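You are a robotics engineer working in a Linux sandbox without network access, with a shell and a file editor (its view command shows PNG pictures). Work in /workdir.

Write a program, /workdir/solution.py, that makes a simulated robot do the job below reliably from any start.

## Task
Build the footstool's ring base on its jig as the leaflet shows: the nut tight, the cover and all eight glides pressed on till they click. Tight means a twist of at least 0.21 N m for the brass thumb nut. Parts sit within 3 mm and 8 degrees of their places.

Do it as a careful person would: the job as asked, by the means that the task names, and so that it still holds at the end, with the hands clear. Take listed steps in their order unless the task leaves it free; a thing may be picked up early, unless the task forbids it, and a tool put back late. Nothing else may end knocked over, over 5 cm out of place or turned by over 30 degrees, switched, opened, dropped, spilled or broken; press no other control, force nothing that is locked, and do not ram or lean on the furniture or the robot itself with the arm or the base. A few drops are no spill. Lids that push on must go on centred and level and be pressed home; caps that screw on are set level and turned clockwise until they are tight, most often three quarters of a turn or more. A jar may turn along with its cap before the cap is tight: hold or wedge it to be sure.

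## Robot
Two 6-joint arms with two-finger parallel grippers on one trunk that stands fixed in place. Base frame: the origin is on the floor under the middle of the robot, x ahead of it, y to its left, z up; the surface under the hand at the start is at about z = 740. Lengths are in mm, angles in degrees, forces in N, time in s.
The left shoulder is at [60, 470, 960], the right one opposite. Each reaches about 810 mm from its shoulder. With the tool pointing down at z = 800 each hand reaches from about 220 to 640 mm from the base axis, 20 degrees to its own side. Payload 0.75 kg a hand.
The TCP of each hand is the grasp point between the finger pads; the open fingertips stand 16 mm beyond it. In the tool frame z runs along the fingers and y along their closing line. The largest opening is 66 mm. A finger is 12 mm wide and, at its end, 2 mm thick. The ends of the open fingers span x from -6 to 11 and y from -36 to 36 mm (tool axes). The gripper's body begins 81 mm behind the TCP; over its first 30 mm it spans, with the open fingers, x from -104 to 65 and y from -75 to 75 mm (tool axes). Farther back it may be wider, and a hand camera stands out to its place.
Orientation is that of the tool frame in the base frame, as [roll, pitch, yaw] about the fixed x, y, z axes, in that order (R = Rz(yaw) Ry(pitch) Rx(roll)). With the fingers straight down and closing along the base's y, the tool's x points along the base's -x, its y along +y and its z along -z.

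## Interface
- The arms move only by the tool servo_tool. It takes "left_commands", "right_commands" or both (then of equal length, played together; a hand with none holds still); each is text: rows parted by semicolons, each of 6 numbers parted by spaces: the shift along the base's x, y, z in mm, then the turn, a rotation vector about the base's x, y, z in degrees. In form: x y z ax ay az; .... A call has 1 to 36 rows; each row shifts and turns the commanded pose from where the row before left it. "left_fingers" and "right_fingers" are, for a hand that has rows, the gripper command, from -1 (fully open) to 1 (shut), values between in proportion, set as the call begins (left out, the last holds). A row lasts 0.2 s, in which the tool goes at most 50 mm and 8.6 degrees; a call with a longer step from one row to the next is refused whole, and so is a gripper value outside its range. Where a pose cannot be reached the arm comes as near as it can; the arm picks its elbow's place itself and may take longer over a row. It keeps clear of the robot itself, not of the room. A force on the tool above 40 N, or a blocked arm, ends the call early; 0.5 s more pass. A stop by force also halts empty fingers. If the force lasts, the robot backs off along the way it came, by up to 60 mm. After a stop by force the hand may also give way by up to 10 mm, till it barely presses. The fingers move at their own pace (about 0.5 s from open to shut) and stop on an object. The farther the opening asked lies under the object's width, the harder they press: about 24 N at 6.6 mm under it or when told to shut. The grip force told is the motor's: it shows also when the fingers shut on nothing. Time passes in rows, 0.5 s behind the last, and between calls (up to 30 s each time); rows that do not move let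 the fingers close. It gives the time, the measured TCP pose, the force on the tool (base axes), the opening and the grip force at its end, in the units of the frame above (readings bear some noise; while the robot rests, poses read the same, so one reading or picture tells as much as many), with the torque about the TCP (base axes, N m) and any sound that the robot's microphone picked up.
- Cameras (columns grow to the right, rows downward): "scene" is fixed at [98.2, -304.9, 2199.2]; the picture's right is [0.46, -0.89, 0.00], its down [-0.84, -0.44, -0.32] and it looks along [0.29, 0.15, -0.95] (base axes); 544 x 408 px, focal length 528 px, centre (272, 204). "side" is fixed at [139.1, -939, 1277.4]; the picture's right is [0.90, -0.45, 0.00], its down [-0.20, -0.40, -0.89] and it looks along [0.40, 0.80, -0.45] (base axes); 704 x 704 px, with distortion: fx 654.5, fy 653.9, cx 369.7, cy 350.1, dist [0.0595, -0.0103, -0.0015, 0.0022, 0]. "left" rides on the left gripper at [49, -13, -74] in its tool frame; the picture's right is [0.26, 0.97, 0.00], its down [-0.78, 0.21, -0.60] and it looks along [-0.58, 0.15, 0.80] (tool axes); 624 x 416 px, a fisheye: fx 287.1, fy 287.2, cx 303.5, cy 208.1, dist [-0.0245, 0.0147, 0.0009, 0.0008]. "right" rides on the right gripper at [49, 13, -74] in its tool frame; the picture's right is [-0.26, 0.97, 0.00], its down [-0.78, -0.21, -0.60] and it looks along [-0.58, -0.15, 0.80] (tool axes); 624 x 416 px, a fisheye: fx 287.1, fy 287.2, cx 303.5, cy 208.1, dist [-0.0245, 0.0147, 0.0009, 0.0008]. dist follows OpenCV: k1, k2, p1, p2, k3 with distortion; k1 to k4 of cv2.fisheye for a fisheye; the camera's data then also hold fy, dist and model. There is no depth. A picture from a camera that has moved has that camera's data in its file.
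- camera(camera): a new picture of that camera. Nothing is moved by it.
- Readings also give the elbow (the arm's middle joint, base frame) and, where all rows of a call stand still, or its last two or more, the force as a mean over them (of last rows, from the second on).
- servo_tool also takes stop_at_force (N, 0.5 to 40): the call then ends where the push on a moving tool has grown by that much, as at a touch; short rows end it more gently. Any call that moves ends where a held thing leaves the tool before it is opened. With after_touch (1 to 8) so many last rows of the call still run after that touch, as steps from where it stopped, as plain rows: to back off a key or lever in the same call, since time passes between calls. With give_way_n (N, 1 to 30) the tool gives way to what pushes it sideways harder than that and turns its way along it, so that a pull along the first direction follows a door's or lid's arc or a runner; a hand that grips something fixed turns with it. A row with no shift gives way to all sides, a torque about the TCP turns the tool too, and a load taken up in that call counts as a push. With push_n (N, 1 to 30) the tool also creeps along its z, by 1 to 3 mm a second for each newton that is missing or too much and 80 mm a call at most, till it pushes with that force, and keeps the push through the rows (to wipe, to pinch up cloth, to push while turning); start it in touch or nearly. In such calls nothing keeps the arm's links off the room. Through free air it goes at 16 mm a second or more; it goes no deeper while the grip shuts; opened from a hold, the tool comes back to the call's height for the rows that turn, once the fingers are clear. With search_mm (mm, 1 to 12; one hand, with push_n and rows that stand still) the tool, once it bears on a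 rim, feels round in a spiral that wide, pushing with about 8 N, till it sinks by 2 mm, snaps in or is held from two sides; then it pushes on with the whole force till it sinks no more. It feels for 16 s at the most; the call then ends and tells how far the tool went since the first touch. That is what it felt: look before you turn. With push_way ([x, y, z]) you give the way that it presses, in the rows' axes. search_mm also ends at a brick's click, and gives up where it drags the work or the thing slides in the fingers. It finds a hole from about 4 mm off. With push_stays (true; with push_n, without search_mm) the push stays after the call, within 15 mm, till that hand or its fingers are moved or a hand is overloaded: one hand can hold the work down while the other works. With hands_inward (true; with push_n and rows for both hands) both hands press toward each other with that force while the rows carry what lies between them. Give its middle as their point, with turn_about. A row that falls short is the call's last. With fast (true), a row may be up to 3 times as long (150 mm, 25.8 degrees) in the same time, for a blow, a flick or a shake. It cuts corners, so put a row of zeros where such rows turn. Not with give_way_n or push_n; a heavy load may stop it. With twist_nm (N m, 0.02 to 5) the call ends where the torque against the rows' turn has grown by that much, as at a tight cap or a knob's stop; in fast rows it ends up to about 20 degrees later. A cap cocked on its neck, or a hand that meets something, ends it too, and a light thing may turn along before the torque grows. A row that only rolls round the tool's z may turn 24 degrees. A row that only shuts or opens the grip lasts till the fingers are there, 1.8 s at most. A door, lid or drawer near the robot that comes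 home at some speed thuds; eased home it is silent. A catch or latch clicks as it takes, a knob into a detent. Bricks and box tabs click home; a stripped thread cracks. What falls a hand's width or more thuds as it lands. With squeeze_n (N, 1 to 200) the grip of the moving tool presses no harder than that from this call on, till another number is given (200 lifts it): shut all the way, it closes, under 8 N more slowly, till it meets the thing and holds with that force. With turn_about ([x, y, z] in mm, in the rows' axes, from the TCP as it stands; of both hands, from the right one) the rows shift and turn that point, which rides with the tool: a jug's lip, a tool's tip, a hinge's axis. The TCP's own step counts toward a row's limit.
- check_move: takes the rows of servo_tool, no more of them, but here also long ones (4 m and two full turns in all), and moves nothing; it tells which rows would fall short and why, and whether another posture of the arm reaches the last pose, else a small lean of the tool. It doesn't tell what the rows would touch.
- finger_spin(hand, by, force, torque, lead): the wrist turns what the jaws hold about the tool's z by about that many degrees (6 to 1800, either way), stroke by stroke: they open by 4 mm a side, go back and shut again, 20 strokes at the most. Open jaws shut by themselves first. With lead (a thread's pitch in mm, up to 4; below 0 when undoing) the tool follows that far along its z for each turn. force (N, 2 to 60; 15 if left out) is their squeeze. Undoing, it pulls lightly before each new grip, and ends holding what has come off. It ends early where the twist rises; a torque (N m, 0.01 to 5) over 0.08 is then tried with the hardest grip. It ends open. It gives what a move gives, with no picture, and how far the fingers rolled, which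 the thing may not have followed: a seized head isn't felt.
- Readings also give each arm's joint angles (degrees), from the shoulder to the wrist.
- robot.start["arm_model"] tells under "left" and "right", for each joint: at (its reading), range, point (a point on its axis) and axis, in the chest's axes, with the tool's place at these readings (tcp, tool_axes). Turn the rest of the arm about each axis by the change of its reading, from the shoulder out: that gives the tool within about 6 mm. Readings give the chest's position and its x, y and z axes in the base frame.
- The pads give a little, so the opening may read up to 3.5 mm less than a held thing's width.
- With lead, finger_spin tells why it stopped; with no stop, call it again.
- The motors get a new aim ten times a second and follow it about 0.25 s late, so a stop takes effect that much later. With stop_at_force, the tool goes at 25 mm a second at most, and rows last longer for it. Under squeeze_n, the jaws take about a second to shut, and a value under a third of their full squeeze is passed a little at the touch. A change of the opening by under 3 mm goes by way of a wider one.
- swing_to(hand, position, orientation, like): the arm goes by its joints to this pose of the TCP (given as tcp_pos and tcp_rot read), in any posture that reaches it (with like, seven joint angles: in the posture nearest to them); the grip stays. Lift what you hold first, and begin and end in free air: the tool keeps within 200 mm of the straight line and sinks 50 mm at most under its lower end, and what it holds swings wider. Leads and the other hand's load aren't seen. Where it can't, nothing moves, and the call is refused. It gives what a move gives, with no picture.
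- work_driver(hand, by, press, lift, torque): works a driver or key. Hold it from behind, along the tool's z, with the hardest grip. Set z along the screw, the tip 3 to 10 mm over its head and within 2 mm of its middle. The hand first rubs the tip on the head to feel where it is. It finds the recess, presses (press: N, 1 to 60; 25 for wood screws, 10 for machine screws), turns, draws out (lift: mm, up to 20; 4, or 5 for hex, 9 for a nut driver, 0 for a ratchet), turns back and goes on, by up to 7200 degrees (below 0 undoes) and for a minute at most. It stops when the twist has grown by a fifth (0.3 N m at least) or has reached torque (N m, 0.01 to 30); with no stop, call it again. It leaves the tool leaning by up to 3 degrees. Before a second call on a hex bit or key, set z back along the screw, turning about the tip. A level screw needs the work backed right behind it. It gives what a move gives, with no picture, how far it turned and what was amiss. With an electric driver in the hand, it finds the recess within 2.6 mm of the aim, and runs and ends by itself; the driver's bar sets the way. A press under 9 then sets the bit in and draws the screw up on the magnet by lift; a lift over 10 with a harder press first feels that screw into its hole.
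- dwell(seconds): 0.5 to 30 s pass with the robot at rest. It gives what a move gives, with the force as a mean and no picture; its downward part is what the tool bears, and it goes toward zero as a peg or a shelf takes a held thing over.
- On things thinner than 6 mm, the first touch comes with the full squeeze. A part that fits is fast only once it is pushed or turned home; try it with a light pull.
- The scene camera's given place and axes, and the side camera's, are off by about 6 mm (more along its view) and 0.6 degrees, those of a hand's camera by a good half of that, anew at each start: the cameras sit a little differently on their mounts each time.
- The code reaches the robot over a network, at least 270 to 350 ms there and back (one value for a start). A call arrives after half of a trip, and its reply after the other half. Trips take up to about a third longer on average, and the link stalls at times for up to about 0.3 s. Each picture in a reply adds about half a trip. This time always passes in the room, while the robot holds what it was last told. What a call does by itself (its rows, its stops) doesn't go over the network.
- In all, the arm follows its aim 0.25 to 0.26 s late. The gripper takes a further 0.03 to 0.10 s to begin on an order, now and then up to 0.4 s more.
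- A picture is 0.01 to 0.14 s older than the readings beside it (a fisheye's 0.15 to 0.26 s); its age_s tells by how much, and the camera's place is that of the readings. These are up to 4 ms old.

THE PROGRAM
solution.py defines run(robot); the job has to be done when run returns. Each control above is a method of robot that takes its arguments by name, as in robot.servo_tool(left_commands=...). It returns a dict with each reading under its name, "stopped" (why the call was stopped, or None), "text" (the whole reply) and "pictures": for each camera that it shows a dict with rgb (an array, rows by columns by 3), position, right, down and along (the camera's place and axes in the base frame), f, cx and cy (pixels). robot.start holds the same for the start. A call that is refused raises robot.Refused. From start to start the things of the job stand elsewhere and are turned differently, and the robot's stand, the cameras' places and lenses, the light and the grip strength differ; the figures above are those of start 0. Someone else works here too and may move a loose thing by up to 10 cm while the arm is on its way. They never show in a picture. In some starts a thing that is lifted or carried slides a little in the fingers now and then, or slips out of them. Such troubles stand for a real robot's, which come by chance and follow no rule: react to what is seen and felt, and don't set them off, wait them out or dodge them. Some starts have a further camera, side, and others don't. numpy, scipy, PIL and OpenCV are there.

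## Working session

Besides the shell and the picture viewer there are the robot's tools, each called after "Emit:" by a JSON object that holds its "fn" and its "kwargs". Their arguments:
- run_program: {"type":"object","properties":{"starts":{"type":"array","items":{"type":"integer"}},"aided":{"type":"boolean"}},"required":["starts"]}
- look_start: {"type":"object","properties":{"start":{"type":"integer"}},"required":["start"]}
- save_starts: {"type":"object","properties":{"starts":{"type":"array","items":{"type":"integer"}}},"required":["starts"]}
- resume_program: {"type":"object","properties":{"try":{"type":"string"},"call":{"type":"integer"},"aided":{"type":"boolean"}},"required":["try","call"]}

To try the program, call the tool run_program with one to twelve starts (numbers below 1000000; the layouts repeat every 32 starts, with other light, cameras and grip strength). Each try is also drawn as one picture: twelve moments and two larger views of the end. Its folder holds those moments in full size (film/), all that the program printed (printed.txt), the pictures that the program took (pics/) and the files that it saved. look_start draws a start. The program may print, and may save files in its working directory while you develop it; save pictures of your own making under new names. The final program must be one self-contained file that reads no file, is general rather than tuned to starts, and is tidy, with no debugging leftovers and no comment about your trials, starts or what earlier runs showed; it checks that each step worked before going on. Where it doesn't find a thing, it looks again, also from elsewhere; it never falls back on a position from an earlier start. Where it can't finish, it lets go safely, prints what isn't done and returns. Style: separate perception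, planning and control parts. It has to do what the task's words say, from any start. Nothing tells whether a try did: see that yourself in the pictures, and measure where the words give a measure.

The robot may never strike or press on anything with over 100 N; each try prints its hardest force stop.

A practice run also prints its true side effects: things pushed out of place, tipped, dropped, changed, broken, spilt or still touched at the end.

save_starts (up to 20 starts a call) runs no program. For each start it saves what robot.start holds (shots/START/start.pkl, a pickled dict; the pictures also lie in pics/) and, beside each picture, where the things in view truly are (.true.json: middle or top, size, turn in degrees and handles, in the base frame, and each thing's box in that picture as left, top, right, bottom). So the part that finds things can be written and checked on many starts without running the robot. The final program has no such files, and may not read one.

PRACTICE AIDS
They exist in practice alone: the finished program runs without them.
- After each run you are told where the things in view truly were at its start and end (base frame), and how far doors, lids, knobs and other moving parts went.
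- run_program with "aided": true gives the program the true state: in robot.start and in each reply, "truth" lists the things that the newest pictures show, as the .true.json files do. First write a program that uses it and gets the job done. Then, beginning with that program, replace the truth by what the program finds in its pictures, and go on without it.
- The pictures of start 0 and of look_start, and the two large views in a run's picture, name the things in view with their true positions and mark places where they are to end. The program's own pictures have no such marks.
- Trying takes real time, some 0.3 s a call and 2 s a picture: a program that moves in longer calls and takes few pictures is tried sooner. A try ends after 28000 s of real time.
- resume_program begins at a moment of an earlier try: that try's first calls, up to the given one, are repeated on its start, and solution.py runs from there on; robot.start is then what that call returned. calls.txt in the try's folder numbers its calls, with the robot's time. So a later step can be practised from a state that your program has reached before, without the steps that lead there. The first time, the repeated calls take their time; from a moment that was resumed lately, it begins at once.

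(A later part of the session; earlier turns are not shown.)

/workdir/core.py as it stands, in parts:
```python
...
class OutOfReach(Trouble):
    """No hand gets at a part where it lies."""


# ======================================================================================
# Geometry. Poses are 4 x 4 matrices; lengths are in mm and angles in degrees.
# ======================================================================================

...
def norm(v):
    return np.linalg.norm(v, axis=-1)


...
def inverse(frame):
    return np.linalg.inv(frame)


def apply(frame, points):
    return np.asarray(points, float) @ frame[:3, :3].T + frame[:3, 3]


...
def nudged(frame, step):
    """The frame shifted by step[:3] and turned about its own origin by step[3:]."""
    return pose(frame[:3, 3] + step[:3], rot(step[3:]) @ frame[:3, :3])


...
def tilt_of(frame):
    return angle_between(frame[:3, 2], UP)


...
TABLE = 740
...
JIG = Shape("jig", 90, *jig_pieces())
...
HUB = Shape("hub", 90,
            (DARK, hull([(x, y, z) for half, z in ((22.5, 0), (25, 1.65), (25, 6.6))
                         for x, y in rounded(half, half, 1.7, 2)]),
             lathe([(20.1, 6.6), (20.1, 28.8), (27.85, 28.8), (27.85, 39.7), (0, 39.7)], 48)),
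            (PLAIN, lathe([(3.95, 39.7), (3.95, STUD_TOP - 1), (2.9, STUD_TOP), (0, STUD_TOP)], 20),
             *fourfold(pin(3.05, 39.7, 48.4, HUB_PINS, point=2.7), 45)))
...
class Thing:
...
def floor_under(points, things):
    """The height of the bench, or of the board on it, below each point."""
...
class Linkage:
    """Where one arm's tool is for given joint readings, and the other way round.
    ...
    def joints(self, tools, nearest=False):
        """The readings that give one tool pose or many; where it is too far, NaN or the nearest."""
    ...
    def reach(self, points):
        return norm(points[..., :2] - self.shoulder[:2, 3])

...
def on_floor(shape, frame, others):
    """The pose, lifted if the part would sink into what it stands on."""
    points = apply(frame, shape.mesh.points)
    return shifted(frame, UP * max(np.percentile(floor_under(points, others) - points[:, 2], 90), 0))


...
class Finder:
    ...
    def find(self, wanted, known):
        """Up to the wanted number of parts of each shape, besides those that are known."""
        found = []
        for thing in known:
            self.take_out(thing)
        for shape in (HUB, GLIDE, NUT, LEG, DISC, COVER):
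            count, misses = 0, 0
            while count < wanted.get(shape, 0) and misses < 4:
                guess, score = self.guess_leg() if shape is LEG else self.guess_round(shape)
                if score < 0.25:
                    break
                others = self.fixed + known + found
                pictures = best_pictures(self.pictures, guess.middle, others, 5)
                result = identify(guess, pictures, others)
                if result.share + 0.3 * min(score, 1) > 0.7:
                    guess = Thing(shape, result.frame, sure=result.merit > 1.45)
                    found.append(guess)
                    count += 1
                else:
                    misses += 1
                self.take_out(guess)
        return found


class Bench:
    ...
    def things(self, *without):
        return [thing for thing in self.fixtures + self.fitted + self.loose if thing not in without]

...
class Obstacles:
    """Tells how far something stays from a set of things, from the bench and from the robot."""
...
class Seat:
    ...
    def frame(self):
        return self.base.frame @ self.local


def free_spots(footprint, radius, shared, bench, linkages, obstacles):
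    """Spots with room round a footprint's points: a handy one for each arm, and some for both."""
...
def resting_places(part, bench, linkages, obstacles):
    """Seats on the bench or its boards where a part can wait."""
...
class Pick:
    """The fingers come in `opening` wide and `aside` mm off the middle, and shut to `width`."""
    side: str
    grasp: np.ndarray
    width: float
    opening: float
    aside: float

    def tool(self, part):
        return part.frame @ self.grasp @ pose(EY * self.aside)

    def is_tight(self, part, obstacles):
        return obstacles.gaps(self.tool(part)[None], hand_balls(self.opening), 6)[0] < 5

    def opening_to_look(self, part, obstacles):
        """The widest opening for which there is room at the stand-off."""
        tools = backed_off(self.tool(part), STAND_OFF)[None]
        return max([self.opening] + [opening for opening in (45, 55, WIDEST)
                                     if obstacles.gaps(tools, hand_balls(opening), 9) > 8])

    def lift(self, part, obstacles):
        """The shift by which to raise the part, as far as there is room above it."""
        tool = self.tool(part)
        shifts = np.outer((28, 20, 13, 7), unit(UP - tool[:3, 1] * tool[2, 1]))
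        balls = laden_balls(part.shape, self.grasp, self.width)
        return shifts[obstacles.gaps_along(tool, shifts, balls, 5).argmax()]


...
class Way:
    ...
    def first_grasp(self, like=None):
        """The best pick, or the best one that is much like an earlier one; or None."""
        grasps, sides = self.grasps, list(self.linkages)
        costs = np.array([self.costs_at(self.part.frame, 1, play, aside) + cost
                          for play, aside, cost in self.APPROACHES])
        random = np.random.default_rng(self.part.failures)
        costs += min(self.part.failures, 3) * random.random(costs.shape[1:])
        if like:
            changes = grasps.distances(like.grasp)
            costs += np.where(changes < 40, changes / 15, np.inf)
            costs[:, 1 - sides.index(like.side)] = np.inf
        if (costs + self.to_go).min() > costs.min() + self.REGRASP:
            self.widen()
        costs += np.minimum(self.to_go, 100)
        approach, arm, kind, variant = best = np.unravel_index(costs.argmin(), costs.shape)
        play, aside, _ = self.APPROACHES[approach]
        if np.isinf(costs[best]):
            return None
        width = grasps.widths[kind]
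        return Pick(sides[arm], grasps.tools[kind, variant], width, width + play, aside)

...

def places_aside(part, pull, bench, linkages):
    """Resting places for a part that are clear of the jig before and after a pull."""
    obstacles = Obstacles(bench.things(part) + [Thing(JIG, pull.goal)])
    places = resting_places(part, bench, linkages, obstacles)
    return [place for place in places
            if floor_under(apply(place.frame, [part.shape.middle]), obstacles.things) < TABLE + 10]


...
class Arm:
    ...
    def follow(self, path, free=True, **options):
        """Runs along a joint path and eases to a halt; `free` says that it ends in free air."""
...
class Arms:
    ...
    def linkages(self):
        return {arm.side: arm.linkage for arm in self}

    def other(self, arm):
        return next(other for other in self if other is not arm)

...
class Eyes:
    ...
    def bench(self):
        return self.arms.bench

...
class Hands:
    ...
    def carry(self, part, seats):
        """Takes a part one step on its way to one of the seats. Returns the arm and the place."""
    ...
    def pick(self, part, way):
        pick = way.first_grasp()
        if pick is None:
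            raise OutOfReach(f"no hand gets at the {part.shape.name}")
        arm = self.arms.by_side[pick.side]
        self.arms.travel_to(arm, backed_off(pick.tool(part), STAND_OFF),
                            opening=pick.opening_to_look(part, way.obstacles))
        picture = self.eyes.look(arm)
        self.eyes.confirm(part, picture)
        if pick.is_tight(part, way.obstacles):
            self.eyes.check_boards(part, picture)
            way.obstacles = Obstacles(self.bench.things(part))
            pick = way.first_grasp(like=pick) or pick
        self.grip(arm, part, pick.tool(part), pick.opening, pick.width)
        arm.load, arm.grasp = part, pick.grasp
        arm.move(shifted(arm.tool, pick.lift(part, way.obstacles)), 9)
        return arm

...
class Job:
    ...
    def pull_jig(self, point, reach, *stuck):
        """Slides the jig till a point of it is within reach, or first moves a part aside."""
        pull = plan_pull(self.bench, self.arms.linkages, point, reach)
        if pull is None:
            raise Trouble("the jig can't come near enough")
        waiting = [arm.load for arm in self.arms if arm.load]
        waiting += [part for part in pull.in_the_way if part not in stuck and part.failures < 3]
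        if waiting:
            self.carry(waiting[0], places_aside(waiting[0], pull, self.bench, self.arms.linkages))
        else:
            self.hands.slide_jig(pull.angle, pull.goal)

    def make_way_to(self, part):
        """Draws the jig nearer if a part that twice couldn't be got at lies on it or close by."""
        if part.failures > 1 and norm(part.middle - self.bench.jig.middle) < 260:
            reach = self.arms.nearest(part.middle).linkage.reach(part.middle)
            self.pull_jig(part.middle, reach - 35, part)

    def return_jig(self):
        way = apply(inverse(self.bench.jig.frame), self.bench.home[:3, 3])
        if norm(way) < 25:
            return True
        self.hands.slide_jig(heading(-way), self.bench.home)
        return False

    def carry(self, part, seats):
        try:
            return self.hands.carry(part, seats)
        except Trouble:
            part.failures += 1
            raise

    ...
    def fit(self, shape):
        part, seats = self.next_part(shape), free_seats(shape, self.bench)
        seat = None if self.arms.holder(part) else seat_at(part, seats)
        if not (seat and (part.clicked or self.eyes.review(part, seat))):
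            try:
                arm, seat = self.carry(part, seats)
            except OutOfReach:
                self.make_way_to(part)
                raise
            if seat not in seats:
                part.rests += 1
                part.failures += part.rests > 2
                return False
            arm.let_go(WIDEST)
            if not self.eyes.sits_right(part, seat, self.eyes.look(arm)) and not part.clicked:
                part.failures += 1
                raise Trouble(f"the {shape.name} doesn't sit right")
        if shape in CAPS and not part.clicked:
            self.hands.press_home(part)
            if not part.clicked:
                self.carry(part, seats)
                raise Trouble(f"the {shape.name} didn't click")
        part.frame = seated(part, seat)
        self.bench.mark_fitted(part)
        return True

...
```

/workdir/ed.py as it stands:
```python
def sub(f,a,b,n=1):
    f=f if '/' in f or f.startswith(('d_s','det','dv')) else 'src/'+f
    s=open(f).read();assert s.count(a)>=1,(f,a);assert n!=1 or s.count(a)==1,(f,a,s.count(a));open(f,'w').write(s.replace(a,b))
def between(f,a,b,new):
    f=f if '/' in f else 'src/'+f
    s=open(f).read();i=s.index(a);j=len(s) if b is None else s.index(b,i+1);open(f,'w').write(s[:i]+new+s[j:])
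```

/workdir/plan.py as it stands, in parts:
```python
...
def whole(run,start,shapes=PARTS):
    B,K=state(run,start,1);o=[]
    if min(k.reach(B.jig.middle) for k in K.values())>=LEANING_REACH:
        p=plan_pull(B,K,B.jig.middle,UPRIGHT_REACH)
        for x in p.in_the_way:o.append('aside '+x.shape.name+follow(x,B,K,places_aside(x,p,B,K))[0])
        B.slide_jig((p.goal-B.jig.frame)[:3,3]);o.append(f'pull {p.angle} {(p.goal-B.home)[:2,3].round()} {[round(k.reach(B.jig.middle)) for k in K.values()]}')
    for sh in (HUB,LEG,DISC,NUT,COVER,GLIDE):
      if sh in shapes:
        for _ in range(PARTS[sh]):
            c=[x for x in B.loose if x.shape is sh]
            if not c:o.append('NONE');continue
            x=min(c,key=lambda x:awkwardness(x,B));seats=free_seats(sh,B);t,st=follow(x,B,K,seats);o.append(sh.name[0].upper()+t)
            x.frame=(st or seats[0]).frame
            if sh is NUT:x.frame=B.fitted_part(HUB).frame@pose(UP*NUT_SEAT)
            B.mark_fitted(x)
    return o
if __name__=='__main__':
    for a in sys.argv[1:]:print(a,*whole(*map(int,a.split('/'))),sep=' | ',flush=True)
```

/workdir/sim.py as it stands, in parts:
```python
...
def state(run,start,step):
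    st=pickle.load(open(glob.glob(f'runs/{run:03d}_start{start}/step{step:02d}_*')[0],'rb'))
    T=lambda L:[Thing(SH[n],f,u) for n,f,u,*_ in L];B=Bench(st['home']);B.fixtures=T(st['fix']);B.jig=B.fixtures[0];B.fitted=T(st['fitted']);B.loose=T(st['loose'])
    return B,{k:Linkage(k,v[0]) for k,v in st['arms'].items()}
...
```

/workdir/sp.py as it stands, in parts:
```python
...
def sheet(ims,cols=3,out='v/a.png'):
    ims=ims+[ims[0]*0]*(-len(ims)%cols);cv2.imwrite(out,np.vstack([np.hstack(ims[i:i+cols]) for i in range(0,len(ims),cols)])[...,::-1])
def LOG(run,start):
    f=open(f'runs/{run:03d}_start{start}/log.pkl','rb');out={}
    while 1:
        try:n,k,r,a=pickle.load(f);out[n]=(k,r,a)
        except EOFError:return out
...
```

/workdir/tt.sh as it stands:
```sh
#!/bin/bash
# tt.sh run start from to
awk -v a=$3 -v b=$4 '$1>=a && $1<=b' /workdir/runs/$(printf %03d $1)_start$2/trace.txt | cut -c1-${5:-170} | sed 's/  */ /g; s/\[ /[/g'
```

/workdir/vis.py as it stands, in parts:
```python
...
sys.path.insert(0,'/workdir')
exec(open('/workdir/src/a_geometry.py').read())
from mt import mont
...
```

```bash
cd /workdir && python3 - <<'E'
from ed import *
sub('f_parts.py',"guess = Thing(shape, result.frame, sure=result.merit > 1.45)","guess = Thing(shape, on_floor(shape, result.frame, others), result.merit > 1.45)")
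sub('a_geometry.py','''    """No hand gets at a part where it lies."""
''','''    """No hand gets at a part where it lies."""


class NoRoom(Trouble):
    """A part has nowhere to wait for the arm that reaches its seat."""
''')
f='j_grasps.py'
sub(f,"    aside: float\n","    aside: float\n    leads_on: bool  # whether a way to a seat is known\n")
sub(f,"        return Pick(sides[arm], grasps.tools[kind, variant], width, width + play, aside)","        return Pick(sides[arm], grasps.tools[kind, variant], width, width + play, aside,\n                    costs[best] < 100)")
sub('o_hands.py','''        arm = self.arms.by_side[pick.side]
''','''        if not pick.leads_on and tilt_of(part.frame) < 30 and part.failures % 2 == 0:
            raise NoRoom(f"there is no way to pass the {part.shape.name} on")
        arm = self.arms.by_side[pick.side]
''')
f='k_seats.py'
between(f,"def places_aside",None,'''def places_aside(part, bench, linkages, *coming):
    """Resting places for a part beside the jig, and clear of things that are to come."""
    obstacles = Obstacles(bench.things(part) + list(coming))
    places = resting_places(part, bench, linkages, obstacles)
    return [place for place in places
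            if floor_under(apply(place.frame, [part.shape.middle]), obstacles.things) < TABLE + 10]


def plan_clearing(part, bench, linkages):
    """A part that crowds the spot where both arms would reach this one, and places for it."""
    fixed = Obstacles(bench.things(*bench.loose))
    spot = min(free_spots(np.zeros((1, 3)), HUB.radius + 8, 9, bench, linkages, fixed),
               key=lambda at: (at[2] > TABLE + 10, max(arm.reach(at) for arm in linkages.values())))
    others = [other for other in bench.loose if other is not part]
    nearest = min(others, key=lambda other: norm(other.middle - spot), default=None)
    if nearest is None or norm(nearest.middle - spot) > 70:
        return None
    return nearest, [place for place in places_aside(nearest, bench, linkages)
                     if norm(place.frame[:3, 3] - spot) > 110]
''')
f='p_job.py'
sub(f,"            self.carry(waiting[0], places_aside(waiting[0], pull, self.bench, self.arms.linkages))","            places = places_aside(waiting[0], self.bench, self.arms.linkages, Thing(JIG, pull.goal))\n            self.carry(waiting[0], places)")
sub(f,'''    def return_jig(self):''','''    def make_room_for(self, part):
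        """Clears a spot where a part can pass from one arm to the other."""
        for _ in range(4):
            move = plan_clearing(part, self.bench, self.arms.linkages)
            if move and move[1]:
                self.carry(*move)

    def return_jig(self):''')
sub(f,'''                self.make_way_to(part)
                raise
''','''                self.make_way_to(part)
                raise
            except NoRoom:
                self.make_room_for(part)
                raise
''')
sub('/workdir/plan.py',"t,st=follow(x,B,K,seats);o.append(sh.name[0].upper()+t)","""t,st=follow(x,B,K,seats)
            if 'NOSTOP' in t:
                for _ in range(4):
                    m=plan_clearing(x,B,K)
                    if m:o.append('clear'+follow(m[0],B,K,m[1])[0]+str(apply(inverse(B.home),m[0].middle).round()))
                t,st=follow(x,B,K,seats)
            o.append(sh.name[0].upper()+t)""")
sub('/workdir/plan.py',"B,K=state(run,start,1);o=[]","B,K=state(run,start,1);o=[]\n    for x in B.loose:x.frame=on_floor(x.shape,x.frame,B.things(x))")
E
python3 build.py d_trace.py; python3 -c "
from core import *;print(HUB.radius,HUB.extent)"; (python3 plan.py 27/12 27/13 25/8 > /tmp/a.txt 2>&1 &  python3 plan.py 27/11 27/6 27/1; wait; cat /tmp/a.txt)
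```

```text
27.85 47.40266342728012
27/12 | clear r10-9(0)[-184. -184.    7.] | H r31-39 l39-39(3) | L l5-5(0) | L l15-15(1) | L l10-25(1) | L l14-33(2) | C r5-3 l39-39(3) | T r19-15 l21-21(1) | C r6-3 l39-39(1) | G l15-15(0) | G r19-21(1) | G l11-15(1) | G r27-27(1) | G r44-45(4) | G l29-39(1) | G r19-27 l27-27(1) | G r32-27 l33-33(2)
27/13 | H r45-45 l27-27(1) | L l15-15(0) | L l19-2(1) | L l2-25(1) | L l15-35(1) | C r10-9 l27-27(1) | T r35-33 l15-15(1) | C r5-3 l15-15(1) | G r26-27(1) | G l12-9(0) | G r32-33(2) | G r38-39(3) | G r14-15 l15-15(1) | G r23-27 l27-27(1) | G r38-39 l33-33(2) | G r45-45 l39-51(2)
25/8 | H r39-39(4) | L l14-15(0) | L l21-5(1) | L l9-15(1) | L l24>>-15(1) | C r39-39(5) | T l16-21(1) | C l28-27(1) | G r17-15(1) | G r19-21(1) | G r25-27(1) | G l31-33(1) | G r36-39(3) | G r10-9 l9-9(0) | G r27-27 l27-27(1) | G r37-39 l27-27(1)Traceback (most recent call last):
  File "/workdir/plan.py", line 41, in <module>
    for a in sys.argv[1:]:print(a,*whole(*map(int,a.split('/'))),sep=' | ',flush=True)
                                   ~~~~~^^^^^^^^^^^^^^^^^^^^^^^^
  File "/workdir/plan.py", line 22, in whole
    for x in p.in_the_way:o.append('aside '+x.shape.name+follow(x,B,K,places_aside(x,p,B,K))[0])
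                                                                      ~~~~~~~~~~~~^^^^^^^^^
  File "/workdir/core.py", line 1935, in places_aside
    obstacles = Obstacles(bench.things(part) + list(coming))
                          ^^^^^^^^^^^^
AttributeError: 'Pull' object has no attribute 'things'
```

```bash
cd /workdir && sed -i 's/places_aside(x,p,B,K)/places_aside(x,B,K,Thing(JIG,p.goal))/' plan.py && (python3 plan.py 27/11 > /tmp/a.txt 2>&1 &  python3 plan.py 27/1; wait; cat /tmp/a.txt)
```

```text
27/1 | aside glide l12-15(0) | pull 152 [-56.  30.] [578, 729] | H r15-15 l21-21(1) | L l5-5(0) | L l15-15(1) | L l5-18(1) | L l16-33(2) | C r45-45(5) | T r24-45(4) | C r43-45(4) | G r16-15(1) | G r20-21(1) | G r27-27(1) | G r42-45(4) | G r25-27 l27-27(1) | G l15-15(1) | G r26-27 l27-27(1) | G r27-27 l33-33(2)
27/11 | aside glide l11-9(0) | pull 156 [-82.  36.] [583, 677] | H r39-39(3) | L l5-5(0) | L l3-25(2) | L l19-7(1) | L l3-23(2) | C r27-27(2) | T r23-27(2) | C r31-33(2) | G r12-15(1) | G r13-15(1) | G r17-21(1) | G l9-9(0) | G r35-39(2) | G r15-9 l9-9(1) | G r3-9 l15-15(1) | G r10-9 l9-9 l39-39(2)
```

Emit:
{"fn": "run_program", "kwargs": {"starts": [0,10,11,12,14,17,20,21], "aided": true}}

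```text
start 0: the program ran to its end; ended at 1414 s after 652 calls; force stops 0; side effects: none; picture: runs/028_start0/film.png
truly, at the start (base frame, mm): stool leg middle [711.0, 298.0, 749.0], turned 95.0 degrees; stool leg middle [471.0, 313.0, 762.0], turned -55.0 degrees; stool leg middle [558.0, 263.0, 782.0], turned -87.0 degrees; stool leg middle [660.0, 164.0, 750.0], turned 178.0 degrees; stool hub middle [707.0, -270.0, 781.0], turned -152.0 degrees; clamp disc middle [647.0, -381.0, 759.0], turned -90.0 degrees; brass thumb nut middle [545.0, -368.0, 755.0], turned 25.0 degrees; hub cover middle [487.0, -495.0, 750.0], turned -126.0 degrees; ring glide middle [384.0, -247.0, 747.0], turned -72.0 degrees; ring glide middle [435.0, -267.0, 756.0], turned 116.0 degrees; ring glide middle [778.0, -456.0, 747.0], turned 23.0 degrees; ring glide middle [524.0, -210.0, 751.0], turned -173.0 degrees; ring glide middle [393.0, -312.0, 747.0], turned 101.0 degrees; ring glide middle [616.0, -457.0, 747.0], turned -66.0 degrees; ring glide middle [390.0, -426.0, 747.0], turned 51.0 degrees; ring glide middle [576.0, -230.0, 756.0], turned 104.0 degrees
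truly, at the end (base frame, mm): stool leg middle [629.0, 19.0, 820.0], turned 40.0 degrees; stool leg middle [618.0, -99.0, 820.0], turned -50.0 degrees; stool leg middle [510.0, 30.0, 820.0], turned 130.0 degrees; stool leg middle [500.0, -89.0, 820.0], turned -140.0 degrees; stool hub middle [564.0, -35.0, 789.0], turned -96.0 degrees; clamp disc middle [564.0, -35.0, 809.0], turned -53.0 degrees; brass thumb nut middle [564.0, -35.0, 819.0], turned 13.0 degrees; hub cover middle [564.0, -35.0, 824.0], turned -36.0 degrees; ring glide middle [552.0, -179.0, 853.0], turned -73.0 degrees; ring glide middle [454.0, -128.0, 853.0], turned 89.0 degrees; ring glide middle [577.0, 110.0, 853.0], turned 65.0 degrees; ring glide middle [676.0, 59.0, 853.0], turned 117.0 degrees; ring glide middle [658.0, -145.0, 853.0], turned -95.0 degrees; ring glide middle [709.0, -47.0, 853.0], turned -93.0 degrees; ring glide middle [471.0, 76.0, 853.0], turned -40.0 degrees; ring glide middle [420.0, -22.0, 853.0], turned 112.0 degrees
DONE 652 calls 110 pics 131 cpu (0.29, 2161) ['226:the leg has turned in the fingers', '434:felt']

start 10: the program ran to its end; ended at 447 s after 222 calls; force stops 0; side effects: none; picture: runs/028_start10/film.png
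truly, at the start (base frame, mm): stool leg middle [293.0, 368.0, 752.0], turned -98.0 degrees; stool leg middle [409.0, 323.0, 782.0], turned -90.0 degrees; stool leg middle [580.0, 283.0, 755.0], turned -28.0 degrees; stool leg middle [598.0, 388.0, 755.0], turned 31.0 degrees; stool hub middle [377.0, -374.0, 783.0], turned 71.0 degrees; clamp disc middle [547.0, -331.0, 759.0], turned -90.0 degrees; brass thumb nut middle [696.0, -343.0, 746.0], turned 163.0 degrees; hub cover middle [437.0, -460.0, 750.0], turned 108.0 degrees; ring glide middle [363.0, -308.0, 756.0], turned 141.0 degrees; ring glide middle [267.0, -77.0, 747.0], turned -26.0 degrees; ring glide middle [513.0, -222.0, 756.0], turned -88.0 degrees; ring glide middle [280.0, -265.0, 747.0], turned -154.0 degrees; ring glide middle [637.0, -314.0, 747.0], turned -139.0 degrees; ring glide middle [450.0, -363.0, 756.0], turned 78.0 degrees; ring glide middle [276.0, -340.0, 747.0], turned -36.0 degrees; ring glide middle [497.0, -473.0, 747.0], turned 7.0 degrees
truly, at the end (base frame, mm): stool leg middle [293.0, 368.0, 752.0], turned -98.0 degrees; stool leg middle [381.0, 95.0, 820.0], turned 135.0 degrees; stool leg middle [382.0, -24.0, 820.0], turned -135.0 degrees; stool leg middle [500.0, 96.0, 820.0], turned 45.0 degrees; stool hub middle [441.0, 36.0, 789.0], turned 0.0 degrees; clamp disc middle [547.0, -331.0, 759.0], turned -90.0 degrees; brass thumb nut middle [696.0, -343.0, 746.0], turned 163.0 degrees; hub cover middle [437.0, -460.0, 750.0], turned 108.0 degrees; ring glide middle [363.0, -308.0, 756.0], turned 141.0 degrees; ring glide middle [279.0, -161.0, 747.0], turned -37.0 degrees; ring glide middle [513.0, -222.0, 756.0], turned -88.0 degrees; ring glide middle [280.0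, -265.0, 747.0], turned -154.0 degrees; ring glide middle [637.0, -314.0, 747.0], turned -139.0 degrees; ring glide middle [450.0, -363.0, 756.0], turned 78.0 degrees; ring glide middle [276.0, -340.0, 747.0], turned -36.0 degrees; ring glide middle [497.0, -473.0, 747.0], turned 7.0 degrees
GAVE UP at 6 222 calls 63 pics 45 cpu None ['212:the left arm was stopped in row 10 (left hand): the arm was blocke', '215:the left arm was stopped in row 10 (left hand): the arm was blocke', '218:the left arm was stopped in row 10 (left hand): the arm was blocke', '221:the left arm was stopped in row 10 (left hand): the arm was blocke']

start 11: the program ran to its end; ended at 253 s after 113 calls; force stops 0; side effects: rb jig was pushed out of place; picture: runs/028_start11/film.png
truly, at the start (base frame, mm): stool leg middle [445.0, 417.0, 760.0], turned 82.0 degrees; stool leg middle [509.0, 323.0, 782.0], turned -90.0 degrees; stool leg middle [555.0, 377.0, 758.0], turned 94.0 degrees; stool leg middle [677.0, 347.0, 752.0], turned -124.0 degrees; stool hub middle [754.0, -281.0, 774.0], turned -69.0 degrees; clamp disc middle [647.0, -331.0, 759.0], turned -90.0 degrees; brass thumb nut middle [504.0, -458.0, 746.0], turned -119.0 degrees; hub cover middle [367.0, -345.0, 750.0], turned 61.0 degrees; ring glide middle [558.0, -330.0, 756.0], turned 78.0 degrees; ring glide middle [661.0, -418.0, 747.0], turned -96.0 degrees; ring glide middle [568.0, -290.0, 756.0], turned -84.0 degrees; ring glide middle [490.0, -286.0, 756.0], turned -2.0 degrees; ring glide middle [361.0, 76.0, 747.0], turned 172.0 degrees; ring glide middle [372.0, -242.0, 747.0], turned -41.0 degrees; ring glide middle [425.0, -441.0, 747.0], turned -139.0 degrees; ring glide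 middle [564.0, -189.0, 756.0], turned 171.0 degrees
truly, at the end (base frame, mm): stool leg middle [445.0, 417.0, 760.0], turned 82.0 degrees; stool leg middle [509.0, 323.0, 782.0], turned -90.0 degrees; stool leg middle [555.0, 377.0, 758.0], turned 94.0 degrees; stool leg middle [677.0, 347.0, 752.0], turned -124.0 degrees; stool hub middle [805.0, -243.0, 774.0], turned -68.0 degrees; clamp disc middle [647.0, -331.0, 759.0], turned -90.0 degrees; brass thumb nut middle [504.0, -458.0, 746.0], turned -119.0 degrees; hub cover middle [367.0, -345.0, 750.0], turned 61.0 degrees; ring glide middle [558.0, -330.0, 756.0], turned 78.0 degrees; ring glide middle [661.0, -418.0, 747.0], turned -96.0 degrees; ring glide middle [568.0, -290.0, 756.0], turned -84.0 degrees; ring glide middle [490.0, -286.0, 756.0], turned -2.0 degrees; ring glide middle [501.0, 542.0, 747.0], turned -170.0 degrees; ring glide middle [372.0, -242.0, 747.0], turned -41.0 degrees; ring glide middle [425.0, -441.0, 747.0], turned -139.0 degrees; ring glide middle [564.0, -189.0, 756.0], turned 171.0 degrees
GAVE UP at 2 113 calls 35 pics 55 cpu None ["92:a hub doesn't lie as it did", "104:a hub isn't where it was", '108:no hand gets at the hub', '112:no hand gets at the hub']

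start 12: the program ran to its end; ended at 1497 s after 662 calls; force stops 0; side effects: none; picture: runs/028_start12/film.png
truly, at the start (base frame, mm): stool leg middle [359.0, 442.0, 752.0], turned -43.0 degrees; stool leg middle [459.0, 423.0, 782.0], turned -90.0 degrees; stool leg middle [519.0, 423.0, 782.0], turned -90.0 degrees; stool leg middle [683.0, 398.0, 751.0], turned 19.0 degrees; stool hub middle [668.0, -144.0, 779.0], turned -43.0 degrees; clamp disc middle [597.0, -231.0, 759.0], turned -90.0 degrees; brass thumb nut middle [595.0, -295.0, 752.0], turned -107.0 degrees; hub cover middle [518.0, -355.0, 750.0], turned -178.0 degrees; ring glide middle [587.0, -139.0, 756.0], turned -17.0 degrees; ring glide middle [392.0, -278.0, 756.0], turned 109.0 degrees; ring glide middle [334.0, -129.0, 747.0], turned 46.0 degrees; ring glide middle [486.0, -92.0, 756.0], turned 24.0 degrees; ring glide middle [409.0, -131.0, 756.0], turned -76.0 degrees; ring glide middle [534.0, -200.0, 756.0], turned -153.0 degrees; ring glide middle [453.0, -333.0, 747.0], turned -76.0 degrees; ring glide middle [314.0, -17.0, 747.0], turned -174.0 degrees
truly, at the end (base frame, mm): stool leg middle [573.0, 184.0, 820.0], turned 45.0 degrees; stool leg middle [454.0, 184.0, 820.0], turned 135.0 degrees; stool leg middle [454.0, 64.0, 820.0], turned -135.0 degrees; stool leg middle [574.0, 64.0, 820.0], turned -45.0 degrees; stool hub middle [514.0, 124.0, 789.0], turned -1.0 degrees; clamp disc middle [515.0, 124.0, 809.0], turned -24.0 degrees; brass thumb nut middle [514.0, 124.0, 819.0], turned -100.0 degrees; hub cover middle [514.0, 124.0, 824.0], turned -99.0 degrees; ring glide middle [617.0, 227.0, 853.0], turned 15.0 degrees; ring glide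 middle [412.0, 21.0, 853.0], turned -73.0 degrees; ring glide middle [514.0, 269.0, 853.0], turned 19.0 degrees; ring glide middle [514.0, -21.0, 853.0], turned -43.0 degrees; ring glide middle [411.0, 227.0, 853.0], turned 88.0 degrees; ring glide middle [617.0, 21.0, 853.0], turned -104.0 degrees; ring glide middle [659.0, 124.0, 853.0], turned 121.0 degrees; ring glide middle [369.0, 124.0, 853.0], turned -109.0 degrees
DONE 662 calls 121 pics 119 cpu (0.28, 2164) ['46:there is no way to pass the hub on', '111:felt', '196:felt']

start 14: the program ran to its end; ended at 1341 s after 621 calls; force stops 0; side effects: none; picture: runs/028_start14/film.png
truly, at the start (base frame, mm): stool leg middle [339.0, 324.0, 752.0], turned -90.0 degrees; stool leg middle [459.0, 273.0, 782.0], turned -90.0 degrees; stool leg middle [519.0, 273.0, 782.0], turned -90.0 degrees; stool leg middle [579.0, 273.0, 782.0], turned -90.0 degrees; stool hub middle [750.0, -308.0, 774.0], turned 20.0 degrees; clamp disc middle [597.0, -381.0, 759.0], turned -90.0 degrees; brass thumb nut middle [333.0, -280.0, 746.0], turned 88.0 degrees; hub cover middle [427.0, -492.0, 750.0], turned -38.0 degrees; ring glide middle [678.0, -334.0, 747.0], turned 59.0 degrees; ring glide middle [378.0, -259.0, 756.0], turned -131.0 degrees; ring glide middle [608.0, -254.0, 756.0], turned 26.0 degrees; ring glide middle [444.0, -371.0, 756.0], turned 31.0 degrees; ring glide middle [316.0, -105.0, 747.0], turned -159.0 degrees; ring glide middle [697.0, -404.0, 747.0], turned 111.0 degrees; ring glide middle [369.0, -420.0, 756.0], turned 151.0 degrees; ring glide middle [611.0, -463.0, 747.0], turned 79.0 degrees
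truly, at the end (base frame, mm): stool leg middle [578.0, 22.0, 820.0], turned 41.0 degrees; stool leg middle [459.0, 32.0, 820.0], turned 131.0 degrees; stool leg middle [569.0, -96.0, 820.0], turned -49.0 degrees; stool leg middle [450.0, -87.0, 820.0], turned -139.0 degrees; stool hub middle [514.0, -32.0, 789.0], turned 84.0 degrees; clamp disc middle [514.0, -32.0, 809.0], turned -56.0 degrees; brass thumb nut middle [514.0, -32.0, 819.0], turned -22.0 degrees; hub cover middle [514.0, -32.0, 824.0], turned -153.0 degrees; ring glide middle [624.0, 63.0, 853.0], turned 132.0 degrees; ring glide middle [405.0, -127.0, 853.0], turned -62.0 degrees; ring glide middle [419.0, 78.0, 853.0], turned 55.0 degrees; ring glide middle [609.0, -141.0, 853.0], turned -123.0 degrees; ring glide middle [370.0, -22.0, 853.0], turned 176.0 degrees; ring glide middle [525.0, 113.0, 853.0], turned -156.0 degrees; ring glide middle [504.0, -177.0, 853.0], turned 15.0 degrees; ring glide middle [659.0, -42.0, 853.0], turned 56.0 degrees
DONE 621 calls 88 pics 108 cpu (0.34, 2181) []

start 17: the program ran to its end; ended at 862 s after 373 calls; force stops 0; side effects: none; picture: runs/028_start17/film.png
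truly, at the start (base frame, mm): stool leg middle [335.0, 379.0, 755.0], turned -154.0 degrees; stool leg middle [596.0, 357.0, 749.0], turned 92.0 degrees; stool leg middle [464.0, 365.0, 782.0], turned -93.0 degrees; stool leg middle [524.0, 361.0, 782.0], turned -93.0 degrees; stool hub middle [491.0, -404.0, 774.0], turned 30.0 degrees; clamp disc middle [547.0, -281.0, 759.0], turned -90.0 degrees; brass thumb nut middle [618.0, -212.0, 746.0], turned 12.0 degrees; hub cover middle [548.0, -204.0, 759.0], turned -64.0 degrees; ring glide middle [359.0, -382.0, 747.0], turned 79.0 degrees; ring glide middle [684.0, -292.0, 747.0], turned 127.0 degrees; ring glide middle [338.0, -305.0, 756.0], turned 23.0 degrees; ring glide middle [412.0, -408.0, 747.0], turned 128.0 degrees; ring glide middle [296.0, -162.0, 747.0], turned 1.0 degrees; ring glide middle [265.0, 2.0, 747.0], turned -25.0 degrees; ring glide middle [473.0, -228.0, 756.0], turned -135.0 degrees; ring glide middle [270.0, -106.0, 747.0], turned 100.0 degrees
truly, at the end (base frame, mm): stool leg middle [404.0, 15.0, 820.0], turned -135.0 degrees; stool leg middle [523.0, 14.0, 820.0], turned -45.0 degrees; stool leg middle [405.0, 134.0, 820.0], turned 136.0 degrees; stool leg middle [524.0, 133.0, 820.0], turned 46.0 degrees; stool hub middle [464.0, 74.0, 789.0], turned -2.0 degrees; clamp disc middle [465.0, 74.0, 809.0], turned -35.0 degrees; brass thumb nut middle [464.0, 74.0, 819.0], turned 77.0 degrees; hub cover middle [548.0, -204.0, 759.0], turned -64.0 degrees; ring glide middle [359.0, -382.0, 747.0], turned 79.0 degrees; ring glide middle [684.0, -292.0, 747.0], turned 127.0 degrees; ring glide middle [338.0, -305.0, 756.0], turned 23.0 degrees; ring glide middle [412.0, -408.0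, 747.0], turned 128.0 degrees; ring glide middle [296.0, -162.0, 747.0], turned 1.0 degrees; ring glide middle [265.0, 2.0, 747.0], turned -25.0 degrees; ring glide middle [473.0, -228.0, 756.0], turned -135.0 degrees; ring glide middle [270.0, -106.0, 747.0], turned 100.0 degrees
GAVE UP at 10 373 calls 82 pics 75 cpu (0.31, 2166) ["296:a cover doesn't lie as it did", "296:a cover isn't where it was", "334:a cover isn't where it was", "372:a cover isn't where it was"]

start 20: the program ran to its end; ended at 986 s after 445 calls; force stops 0; side effects: rb jig was pushed out of place; picture: runs/028_start20/film.png
truly, at the start (base frame, mm): stool leg middle [410.0, 326.0, 756.0], turned 79.0 degrees; stool leg middle [502.0, 272.0, 782.0], turned -89.0 degrees; stool leg middle [562.0, 273.0, 782.0], turned -89.0 degrees; stool leg middle [622.0, 273.0, 782.0], turned -89.0 degrees; stool hub middle [665.0, -259.0, 783.0], turned 83.0 degrees; clamp disc middle [647.0, -381.0, 759.0], turned -90.0 degrees; brass thumb nut middle [368.0, -234.0, 746.0], turned 0.0 degrees; hub cover middle [508.0, -397.0, 759.0], turned -121.0 degrees; ring glide middle [443.0, -338.0, 756.0], turned 178.0 degrees; ring glide middle [387.0, -342.0, 747.0], turned 92.0 degrees; ring glide middle [423.0, -493.0, 747.0], turned -111.0 degrees; ring glide middle [629.0, -435.0, 756.0], turned -93.0 degrees; ring glide middle [587.0, -358.0, 756.0], turned 134.0 degrees; ring glide middle [651.0, -490.0, 747.0], turned -154.0 degrees; ring glide middle [599.0, -229.0, 756.0], turned -173.0 degrees; ring glide middle [534.0, -461.0, 747.0], turned 69.0 degrees
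truly, at the end (base frame, mm): stool leg middle [538.0, 4.0, 820.0], turned 44.0 degrees; stool leg middle [419.0, 6.0, 820.0], turned 134.0 degrees; stool leg middle [535.0, -115.0, 820.0], turned -45.0 degrees; stool leg middle [416.0, -112.0, 820.0], turned -136.0 degrees; stool hub middle [477.0, -54.0, 790.0], turned 177.0 degrees; clamp disc middle [476.0, -54.0, 809.0], turned -64.0 degrees; brass thumb nut middle [477.0, -54.0, 819.0], turned -12.0 degrees; hub cover middle [508.0, -397.0, 759.0], turned -121.0 degrees; ring glide middle [443.0, -338.0, 756.0], turned 178.0 degrees; ring glide middle [387.0, -342.0, 747.0], turned 92.0 degrees; ring glide middle [423.0, -493.0, 747.0], turned -111.0 degrees; ring glide middle [629.0, -435.0, 756.0], turned -93.0 degrees; ring glide middle [587.0, -358.0, 756.0], turned 134.0 degrees; ring glide middle [651.0, -490.0, 747.0], turned -154.0 degrees; ring glide middle [492.0, -505.0, 747.0], turned -123.0 degrees; ring glide middle [534.0, -461.0, 747.0], turned 69.0 degrees
GAVE UP at 10 445 calls 75 pics 91 cpu (0.3, 2161) ["420:a cover doesn't lie as it did", "428:a cover doesn't lie as it did", "436:a cover doesn't lie as it did", "444:a cover doesn't lie as it did"]

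start 21: the program ran to its end; ended at 472 s after 210 calls; force stops 0; side effects: none; picture: runs/028_start21/film.png
truly, at the start (base frame, mm): stool leg middle [352.0, 400.0, 782.0], turned -95.0 degrees; stool leg middle [287.0, 366.0, 749.0], turned -97.0 degrees; stool leg middle [474.0, 495.0, 750.0], turned -174.0 degrees; stool leg middle [602.0, 405.0, 749.0], turned -94.0 degrees; stool hub middle [674.0, -244.0, 774.0], turned -153.0 degrees; clamp disc middle [547.0, -281.0, 759.0], turned -90.0 degrees; brass thumb nut middle [542.0, -384.0, 746.0], turned -102.0 degrees; hub cover middle [281.0, -144.0, 750.0], turned -61.0 degrees; ring glide middle [367.0, -169.0, 756.0], turned 158.0 degrees; ring glide middle [377.0, -313.0, 756.0], turned 180.0 degrees; ring glide middle [492.0, -244.0, 756.0], turned -108.0 degrees; ring glide middle [481.0, -400.0, 747.0], turned -73.0 degrees; ring glide middle [500.0, -180.0, 756.0], turned 91.0 degrees; ring glide middle [425.0, -404.0, 747.0], turned -6.0 degrees; ring glide middle [376.0, -370.0, 747.0], turned -127.0 degrees; ring glide middle [446.0, -130.0, 756.0], turned 166.0 degrees
truly, at the end (base frame, mm): stool leg middle [405.0, 133.0, 820.0], turned 135.0 degrees; stool leg middle [287.0, 366.0, 749.0], turned -97.0 degrees; stool leg middle [405.0, 15.0, 820.0], turned -135.0 degrees; stool leg middle [523.0, 133.0, 820.0], turned 45.0 degrees; stool hub middle [464.0, 74.0, 789.0], turned -90.0 degrees; clamp disc middle [547.0, -281.0, 759.0], turned -90.0 degrees; brass thumb nut middle [542.0, -384.0, 746.0], turned -102.0 degrees; hub cover middle [281.0, -144.0, 750.0], turned -61.0 degrees; ring glide middle [367.0, -169.0, 756.0], turned 158.0 degrees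; ring glide middle [377.0, -313.0, 756.0], turned 180.0 degrees; ring glide middle [492.0, -244.0, 756.0], turned -108.0 degrees; ring glide middle [481.0, -400.0, 747.0], turned -73.0 degrees; ring glide middle [500.0, -180.0, 756.0], turned 91.0 degrees; ring glide middle [425.0, -404.0, 747.0], turned -6.0 degrees; ring glide middle [376.0, -370.0, 747.0], turned -127.0 degrees; ring glide middle [446.0, -130.0, 756.0], turned 166.0 degrees
GAVE UP at 6 210 calls 63 pics 71 cpu None ['64:felt', '97:the left arm was stopped in row 11 (left hand): the arm was blocked', '134:the leg has turned in the fingers', '162:the left arm was stopped in row 10 (left hand): the arm was blocke', '165:the left arm was stopped in row 11 (left hand): the arm was blocke', '168:the left arm was stopped in row 11 (left hand): the arm was blocke', '209:the left arm was stopped in row 10 (left hand): the arm was blocke']
```

```bash
cd /workdir; grep -h "blocked" runs/028_start10/trace.txt runs/028_start21/trace.txt | grep '!!' | cut -c1-260 | uniq -f1 | head; ./tt.sh 28 21 90 135 | grep -v track | cut -c1-120; python3 - <<'E'
from sp import *
np.set_printoptions(precision=0)
for st,n in((10,212),(21,97),(21,162)):
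    L=LOG(28,st);k,r,a=L[n];T=a['left'][0];print(st,n,r['left_joint angles'],r['left_tcp_pos'],r['left_contact_force'])
    for i,row in enumerate(k['left_commands'].split(';')):
        T=nudged(T,np.array(row.split(),float))
        if i>5 and i%2:print('   ',i+1,Linkage('left').joints(T),T[:3,3])
E
```

```text
212    !! None stopped in row 10 (left hand): the arm was blocked (hand on something outside); the commanded pose is now the measured one []
97    !! None stopped in row 11 (left hand): the arm was blocked; the commanded pose is now the measured one []
162    !! None stopped in row 10 (left hand): the arm was blocked; the commanded pose is now the measured one []
165    !! None stopped in row 11 (left hand): the arm was blocked; the commanded pose is now the measured one []
168    !! None stopped in row 11 (left hand): the arm was blocked (hand on something outside); the commanded pose is now the measured one []
209    !! None stopped in row 10 (left hand): the arm was blocked (hand on something outside); the commanded pose is now the measured one []
90 at [-0.2 -0.9 0.5] aim [0. 0. -1.] [1.8 -0.6 5.3]
90 inserted [-0.2 -0.9 0.5 0. 0.2 -0.1] 5 [45. 39. 76. -1. 72. 0.]
94 sits True [1.4 1.4 2.2] | true [-59. 59. 80.] t0 y135.0 err [0.4 1. -0.9] tilt 2
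94 STEP 4 a leg onto its pins
94 CARRY leg [-177.8 291.7 8.3] 19 False
97 !! None stopped in row 11 (left hand): the arm was blocked; the commanded pose is now the measured one []
97 TROUBLE inspect the left arm was stopped in row 11 (left hand): the arm was blocked; the commanded pose is now the me
97 CARRY leg [138.3 331.4 6.8] 27 False
103 identify leg 3 0.72 0.70 n250 [138.8 331.1 9.5] 19
103 inspected | true [138. 331. 9.] t19 y-94.0 err [0.8 0.1 0.5] tilt 19
105 confirmed | true [138. 331. 9.] t19 y-94.0 err [1.2 -0.1 1.5] tilt 17
105 grip left leg 8 27.4 16.4 [4. 53. 62. 8. 65. 87.]
111 gripped 16.2 32.6 [0.9 0.4 -0. 0.1 0.1 0.2]
112 put left [14.9 14.4 55.1] 0 19
115 in hand True | true [59. 59. 107.] t2 y45.0 err [1.2 0. 1.4] tilt 2
116 at [0.6 0.4 31.2] aim [0. 0. 31.] [-6. 7. 0.1]
117 at [-0.2 0.7 24.6] aim [0. 0. 26.] [2.9 -1. 1.8]
118 at [0.2 -0. 24.2] aim [0. 0. 22.] [1.1 -0.3 1.9]
119 at [0.2 -0.5 0.2] aim [0. 0. -1.] [2.8 -2.6 4.6]
119 inserted [0.2 -0.5 0.2 -0.2 0.1 -0.3] 27 [46. 54. 51. -28. 78. -82.]
123 sits True [0.8 0.5 0.1] | true [59. 59. 80.] t0 y45.0 err [1.8 -0.1 1.2] tilt 0
123 STEP 5 a leg onto its pins
123 CARRY leg [9.5 420.3 10.2] 89 True
125 confirmed | true [10. 421. 10.] t90 y-174.0 err [0.1 -0.3 0.3] tilt 89
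125 grip left leg 7 20.0 9.0 [0. 33. 105. -12. 42. -20.]
131 gripped 7.7 32.9 [0. 0.4 -0.3 -0.1 -0.1 0. ]
132 hand over left [37. 40. 53. 54. 81. 160.]
134 in hand True | true [-46. -76. 269.] t36 y-21.0 err [-1.6 -0.9 1.4] tilt 32
134 TROUBLE hand_over the leg has turned in the fingers
134 CARRY leg [-47.6 -76.9 270.4] 32 False
134 hand over left [38. 29. 74. 58. 60. 155.]
10 212 [-29.6, 5.5, 0.0, 110.3, 2.4, 100.2, -68.8] [273.3, 582.0, 961.1] [0.2, -0.9, -0.1]
    8 [-45.   4. 110.   1.  99. -66.] [237. 641. 968.]
    10 [-65.   2. 110.   2. 104. -84.] [166. 677. 987.]
    12 [ -85.   -1.  110.    3.  109. -103.] [  88.  685. 1007.]
    14 [-107.   -4.  110.    4.  114. -124.] [  13.  664. 1028.]
    16 [-117.   -5.  110.    4.  117. -133.] [ -15.  647. 1037.]
    18 [-118.   -5.  110.    4.  117. -134.] [ -18.  645. 1038.]
21 97 [-41.1, 3.3, 0.0, 110.6, 2.7, 103.2, -81.5] [238.8, 614.9, 975.3] [1.6, -3.8, 1.5]
    8 [-45.   3. 110.   2.  99. -66.] [238. 642. 970.]
    10 [-65.   1. 109.   3. 104. -84.] [167. 679. 989.]
    12 [ -85.   -1.  109.    3.  109. -103.] [  89.  689. 1009.]
    14 [-107.   -3.  109.    4.  114. -124.] [  12.  670. 1030.]
    16 [-117.   -4.  108.    4.  117. -133.] [ -17.  653. 1040.]
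    18 [-118.   -4.  108.    4.  117. -134.] [ -20.  650. 1041.]
21 162 [-40.2, 5.4, 0.0, 110.7, 1.8, 98.0, -63.1] [250.8, 623.6, 955.8] [-0.9, -0.6, 0.1]
    8 [-46.   4. 110.   2.  99. -66.] [238. 642. 969.]
    10 [-65.   1. 109.   3. 104. -84.] [167. 679. 988.]
    12 [ -85.   -1.  109.    3.  109. -103.] [  89.  689. 1009.]
    14 [-107.   -3.  109.    4.  114. -124.] [  12.  670. 1030.]
    16 [-117.   -4.  108.    4.  117. -133.] [ -17.  653. 1040.]
    18 [-118.   -4.  108.    4.  117. -134.] [ -20.  650. 1041.]
```

```bash
cd /workdir && cat src/i_views.py; sed -n 102,108p src/b_shapes.py; ls runs/028_start10/pics | head -5; ls runs/028_start10/film; python3 - <<'E'
from sp import *
import glob
ims=[]
for st in (10,21):
    f=sorted(glob.glob(f'runs/028_start{st}/pics/*scene*.png'))[0];ims.append(cv2.resize(cv2.imread(f)[...,::-1],(624,468))[:416])
for st,n in((10,5),(21,5)):
    f=sorted(glob.glob(f'runs/028_start{st}/pics/*left*.png'))[1];ims.append(cv2.imread(f)[...,::-1])
sheet(ims,2)
E
```

```text
# ======================================================================================
# Planning: where to look from
# ======================================================================================

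PARKED = vec(0, -8, 112, 0, 76, 0)
SIGHT_LINE = vec(49, 0, -74), vec(-0.33, 0, 0.944)  # through the clear part of a hand's picture

# Each view: the point looked at (ahead of the jig's middle and toward the arm's own side),
# the camera's distance from it, and the tool's pitch, sideways lean and spin.
SURVEY = [(-170, 380, 340, 0, 6, 0), (0, 380, 380, 0, 12, 15), (170, 330, 360, 15, 6, 20),
          (150, 220, 370, 10, 0, -10), (0, 260, 320, 0, -10, 35), (-160, 220, 340, -12, 0, 0),
          (-170, 10, 360, 0, 10, -35), (-30, 50, 400, 22, -12, 0), (-60, 110, 330, 0, 20, 60)]


def view_joints(linkage, point, distance, pitch=0, lean=0, spin=0):
    """Joint angles from which the hand's camera sees a point, pitched more if need be."""
    yaw = linkage.outward(point)
    for more in (0, 8, 16, 24, 32, 40, 48, -10, -20):
        turn = rot(level(yaw) * lean * linkage.sign)
        turn = turn @ pointing(point, yaw, pitch + more, -spin * linkage.sign)[:3, :3]
        slant = max(-(turn @ SIGHT_LINE[1])[2] / SIGHT_LINE[1][2], 0.6)
        tool = pose(point, turn) @ pose(-SIGHT_LINE[0] - distance / slant * SIGHT_LINE[1])
        joints = linkage.joints(tool)
        if linkage.allows(joints) and joints[4] > 25 and joints[2] > 35:
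            return joints
    return None


def views_of(linkage, point, distance, count, obstacles):
    """Joint angles for up to `count` clear views of a point, from different sides."""
    views, ways = [], []
    for more, (pitch, lean) in itertools.product(
            (0, 50, 110), ((5, 22), (5, -22), (35, 0), (-25, 0), (10, 0), (35, 25), (35, -25))):
        joints = view_joints(linkage, point, distance + more, pitch, lean)
        if joints is None or len(views) == count:
            continue
        tool = linkage.tool(joints)
        eye = apply(tool, SIGHT_LINE[0])
        if (all(angle_between(eye - point, way) > 18 for way in ways)
                and obstacles.gaps(tool[None], hand_balls(WIDEST), 30)[0] > 24
                and not hidden(point[None], eye, obstacles.things)[0]):
            views.append(joints)
            ways.append(eye - point)
    return views
# The bin, the rags and the spare fixture, which have fixed places round that of the jig.
CLUTTER = Shape("clutter", 360, (PLAIN, box((55, 410), (422, 578), (0, 78)),
                                 box((150, 420), (-700, -495), (0, 60)),
                                 box((402, 520), (-530, -248), (0, 40))))
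HUB = Shape("hub", 90,
            (DARK, hull([(x, y, z) for half, z in ((22.5, 0), (25, 1.65), (25, 6.6))
                         for x, y in rounded(half, half, 1.7, 2)]),
000_left.json
000_left.png
000_right.json
000_right.png
000_scene.json
00_0s.png
01_19s.png
02_41s.png
03_66s.png
04_89s.png
05_110s.png
06_140s.png
07_192s.png
08_241s.png
09_305s.png
10_363s.png
11_447s.png
```

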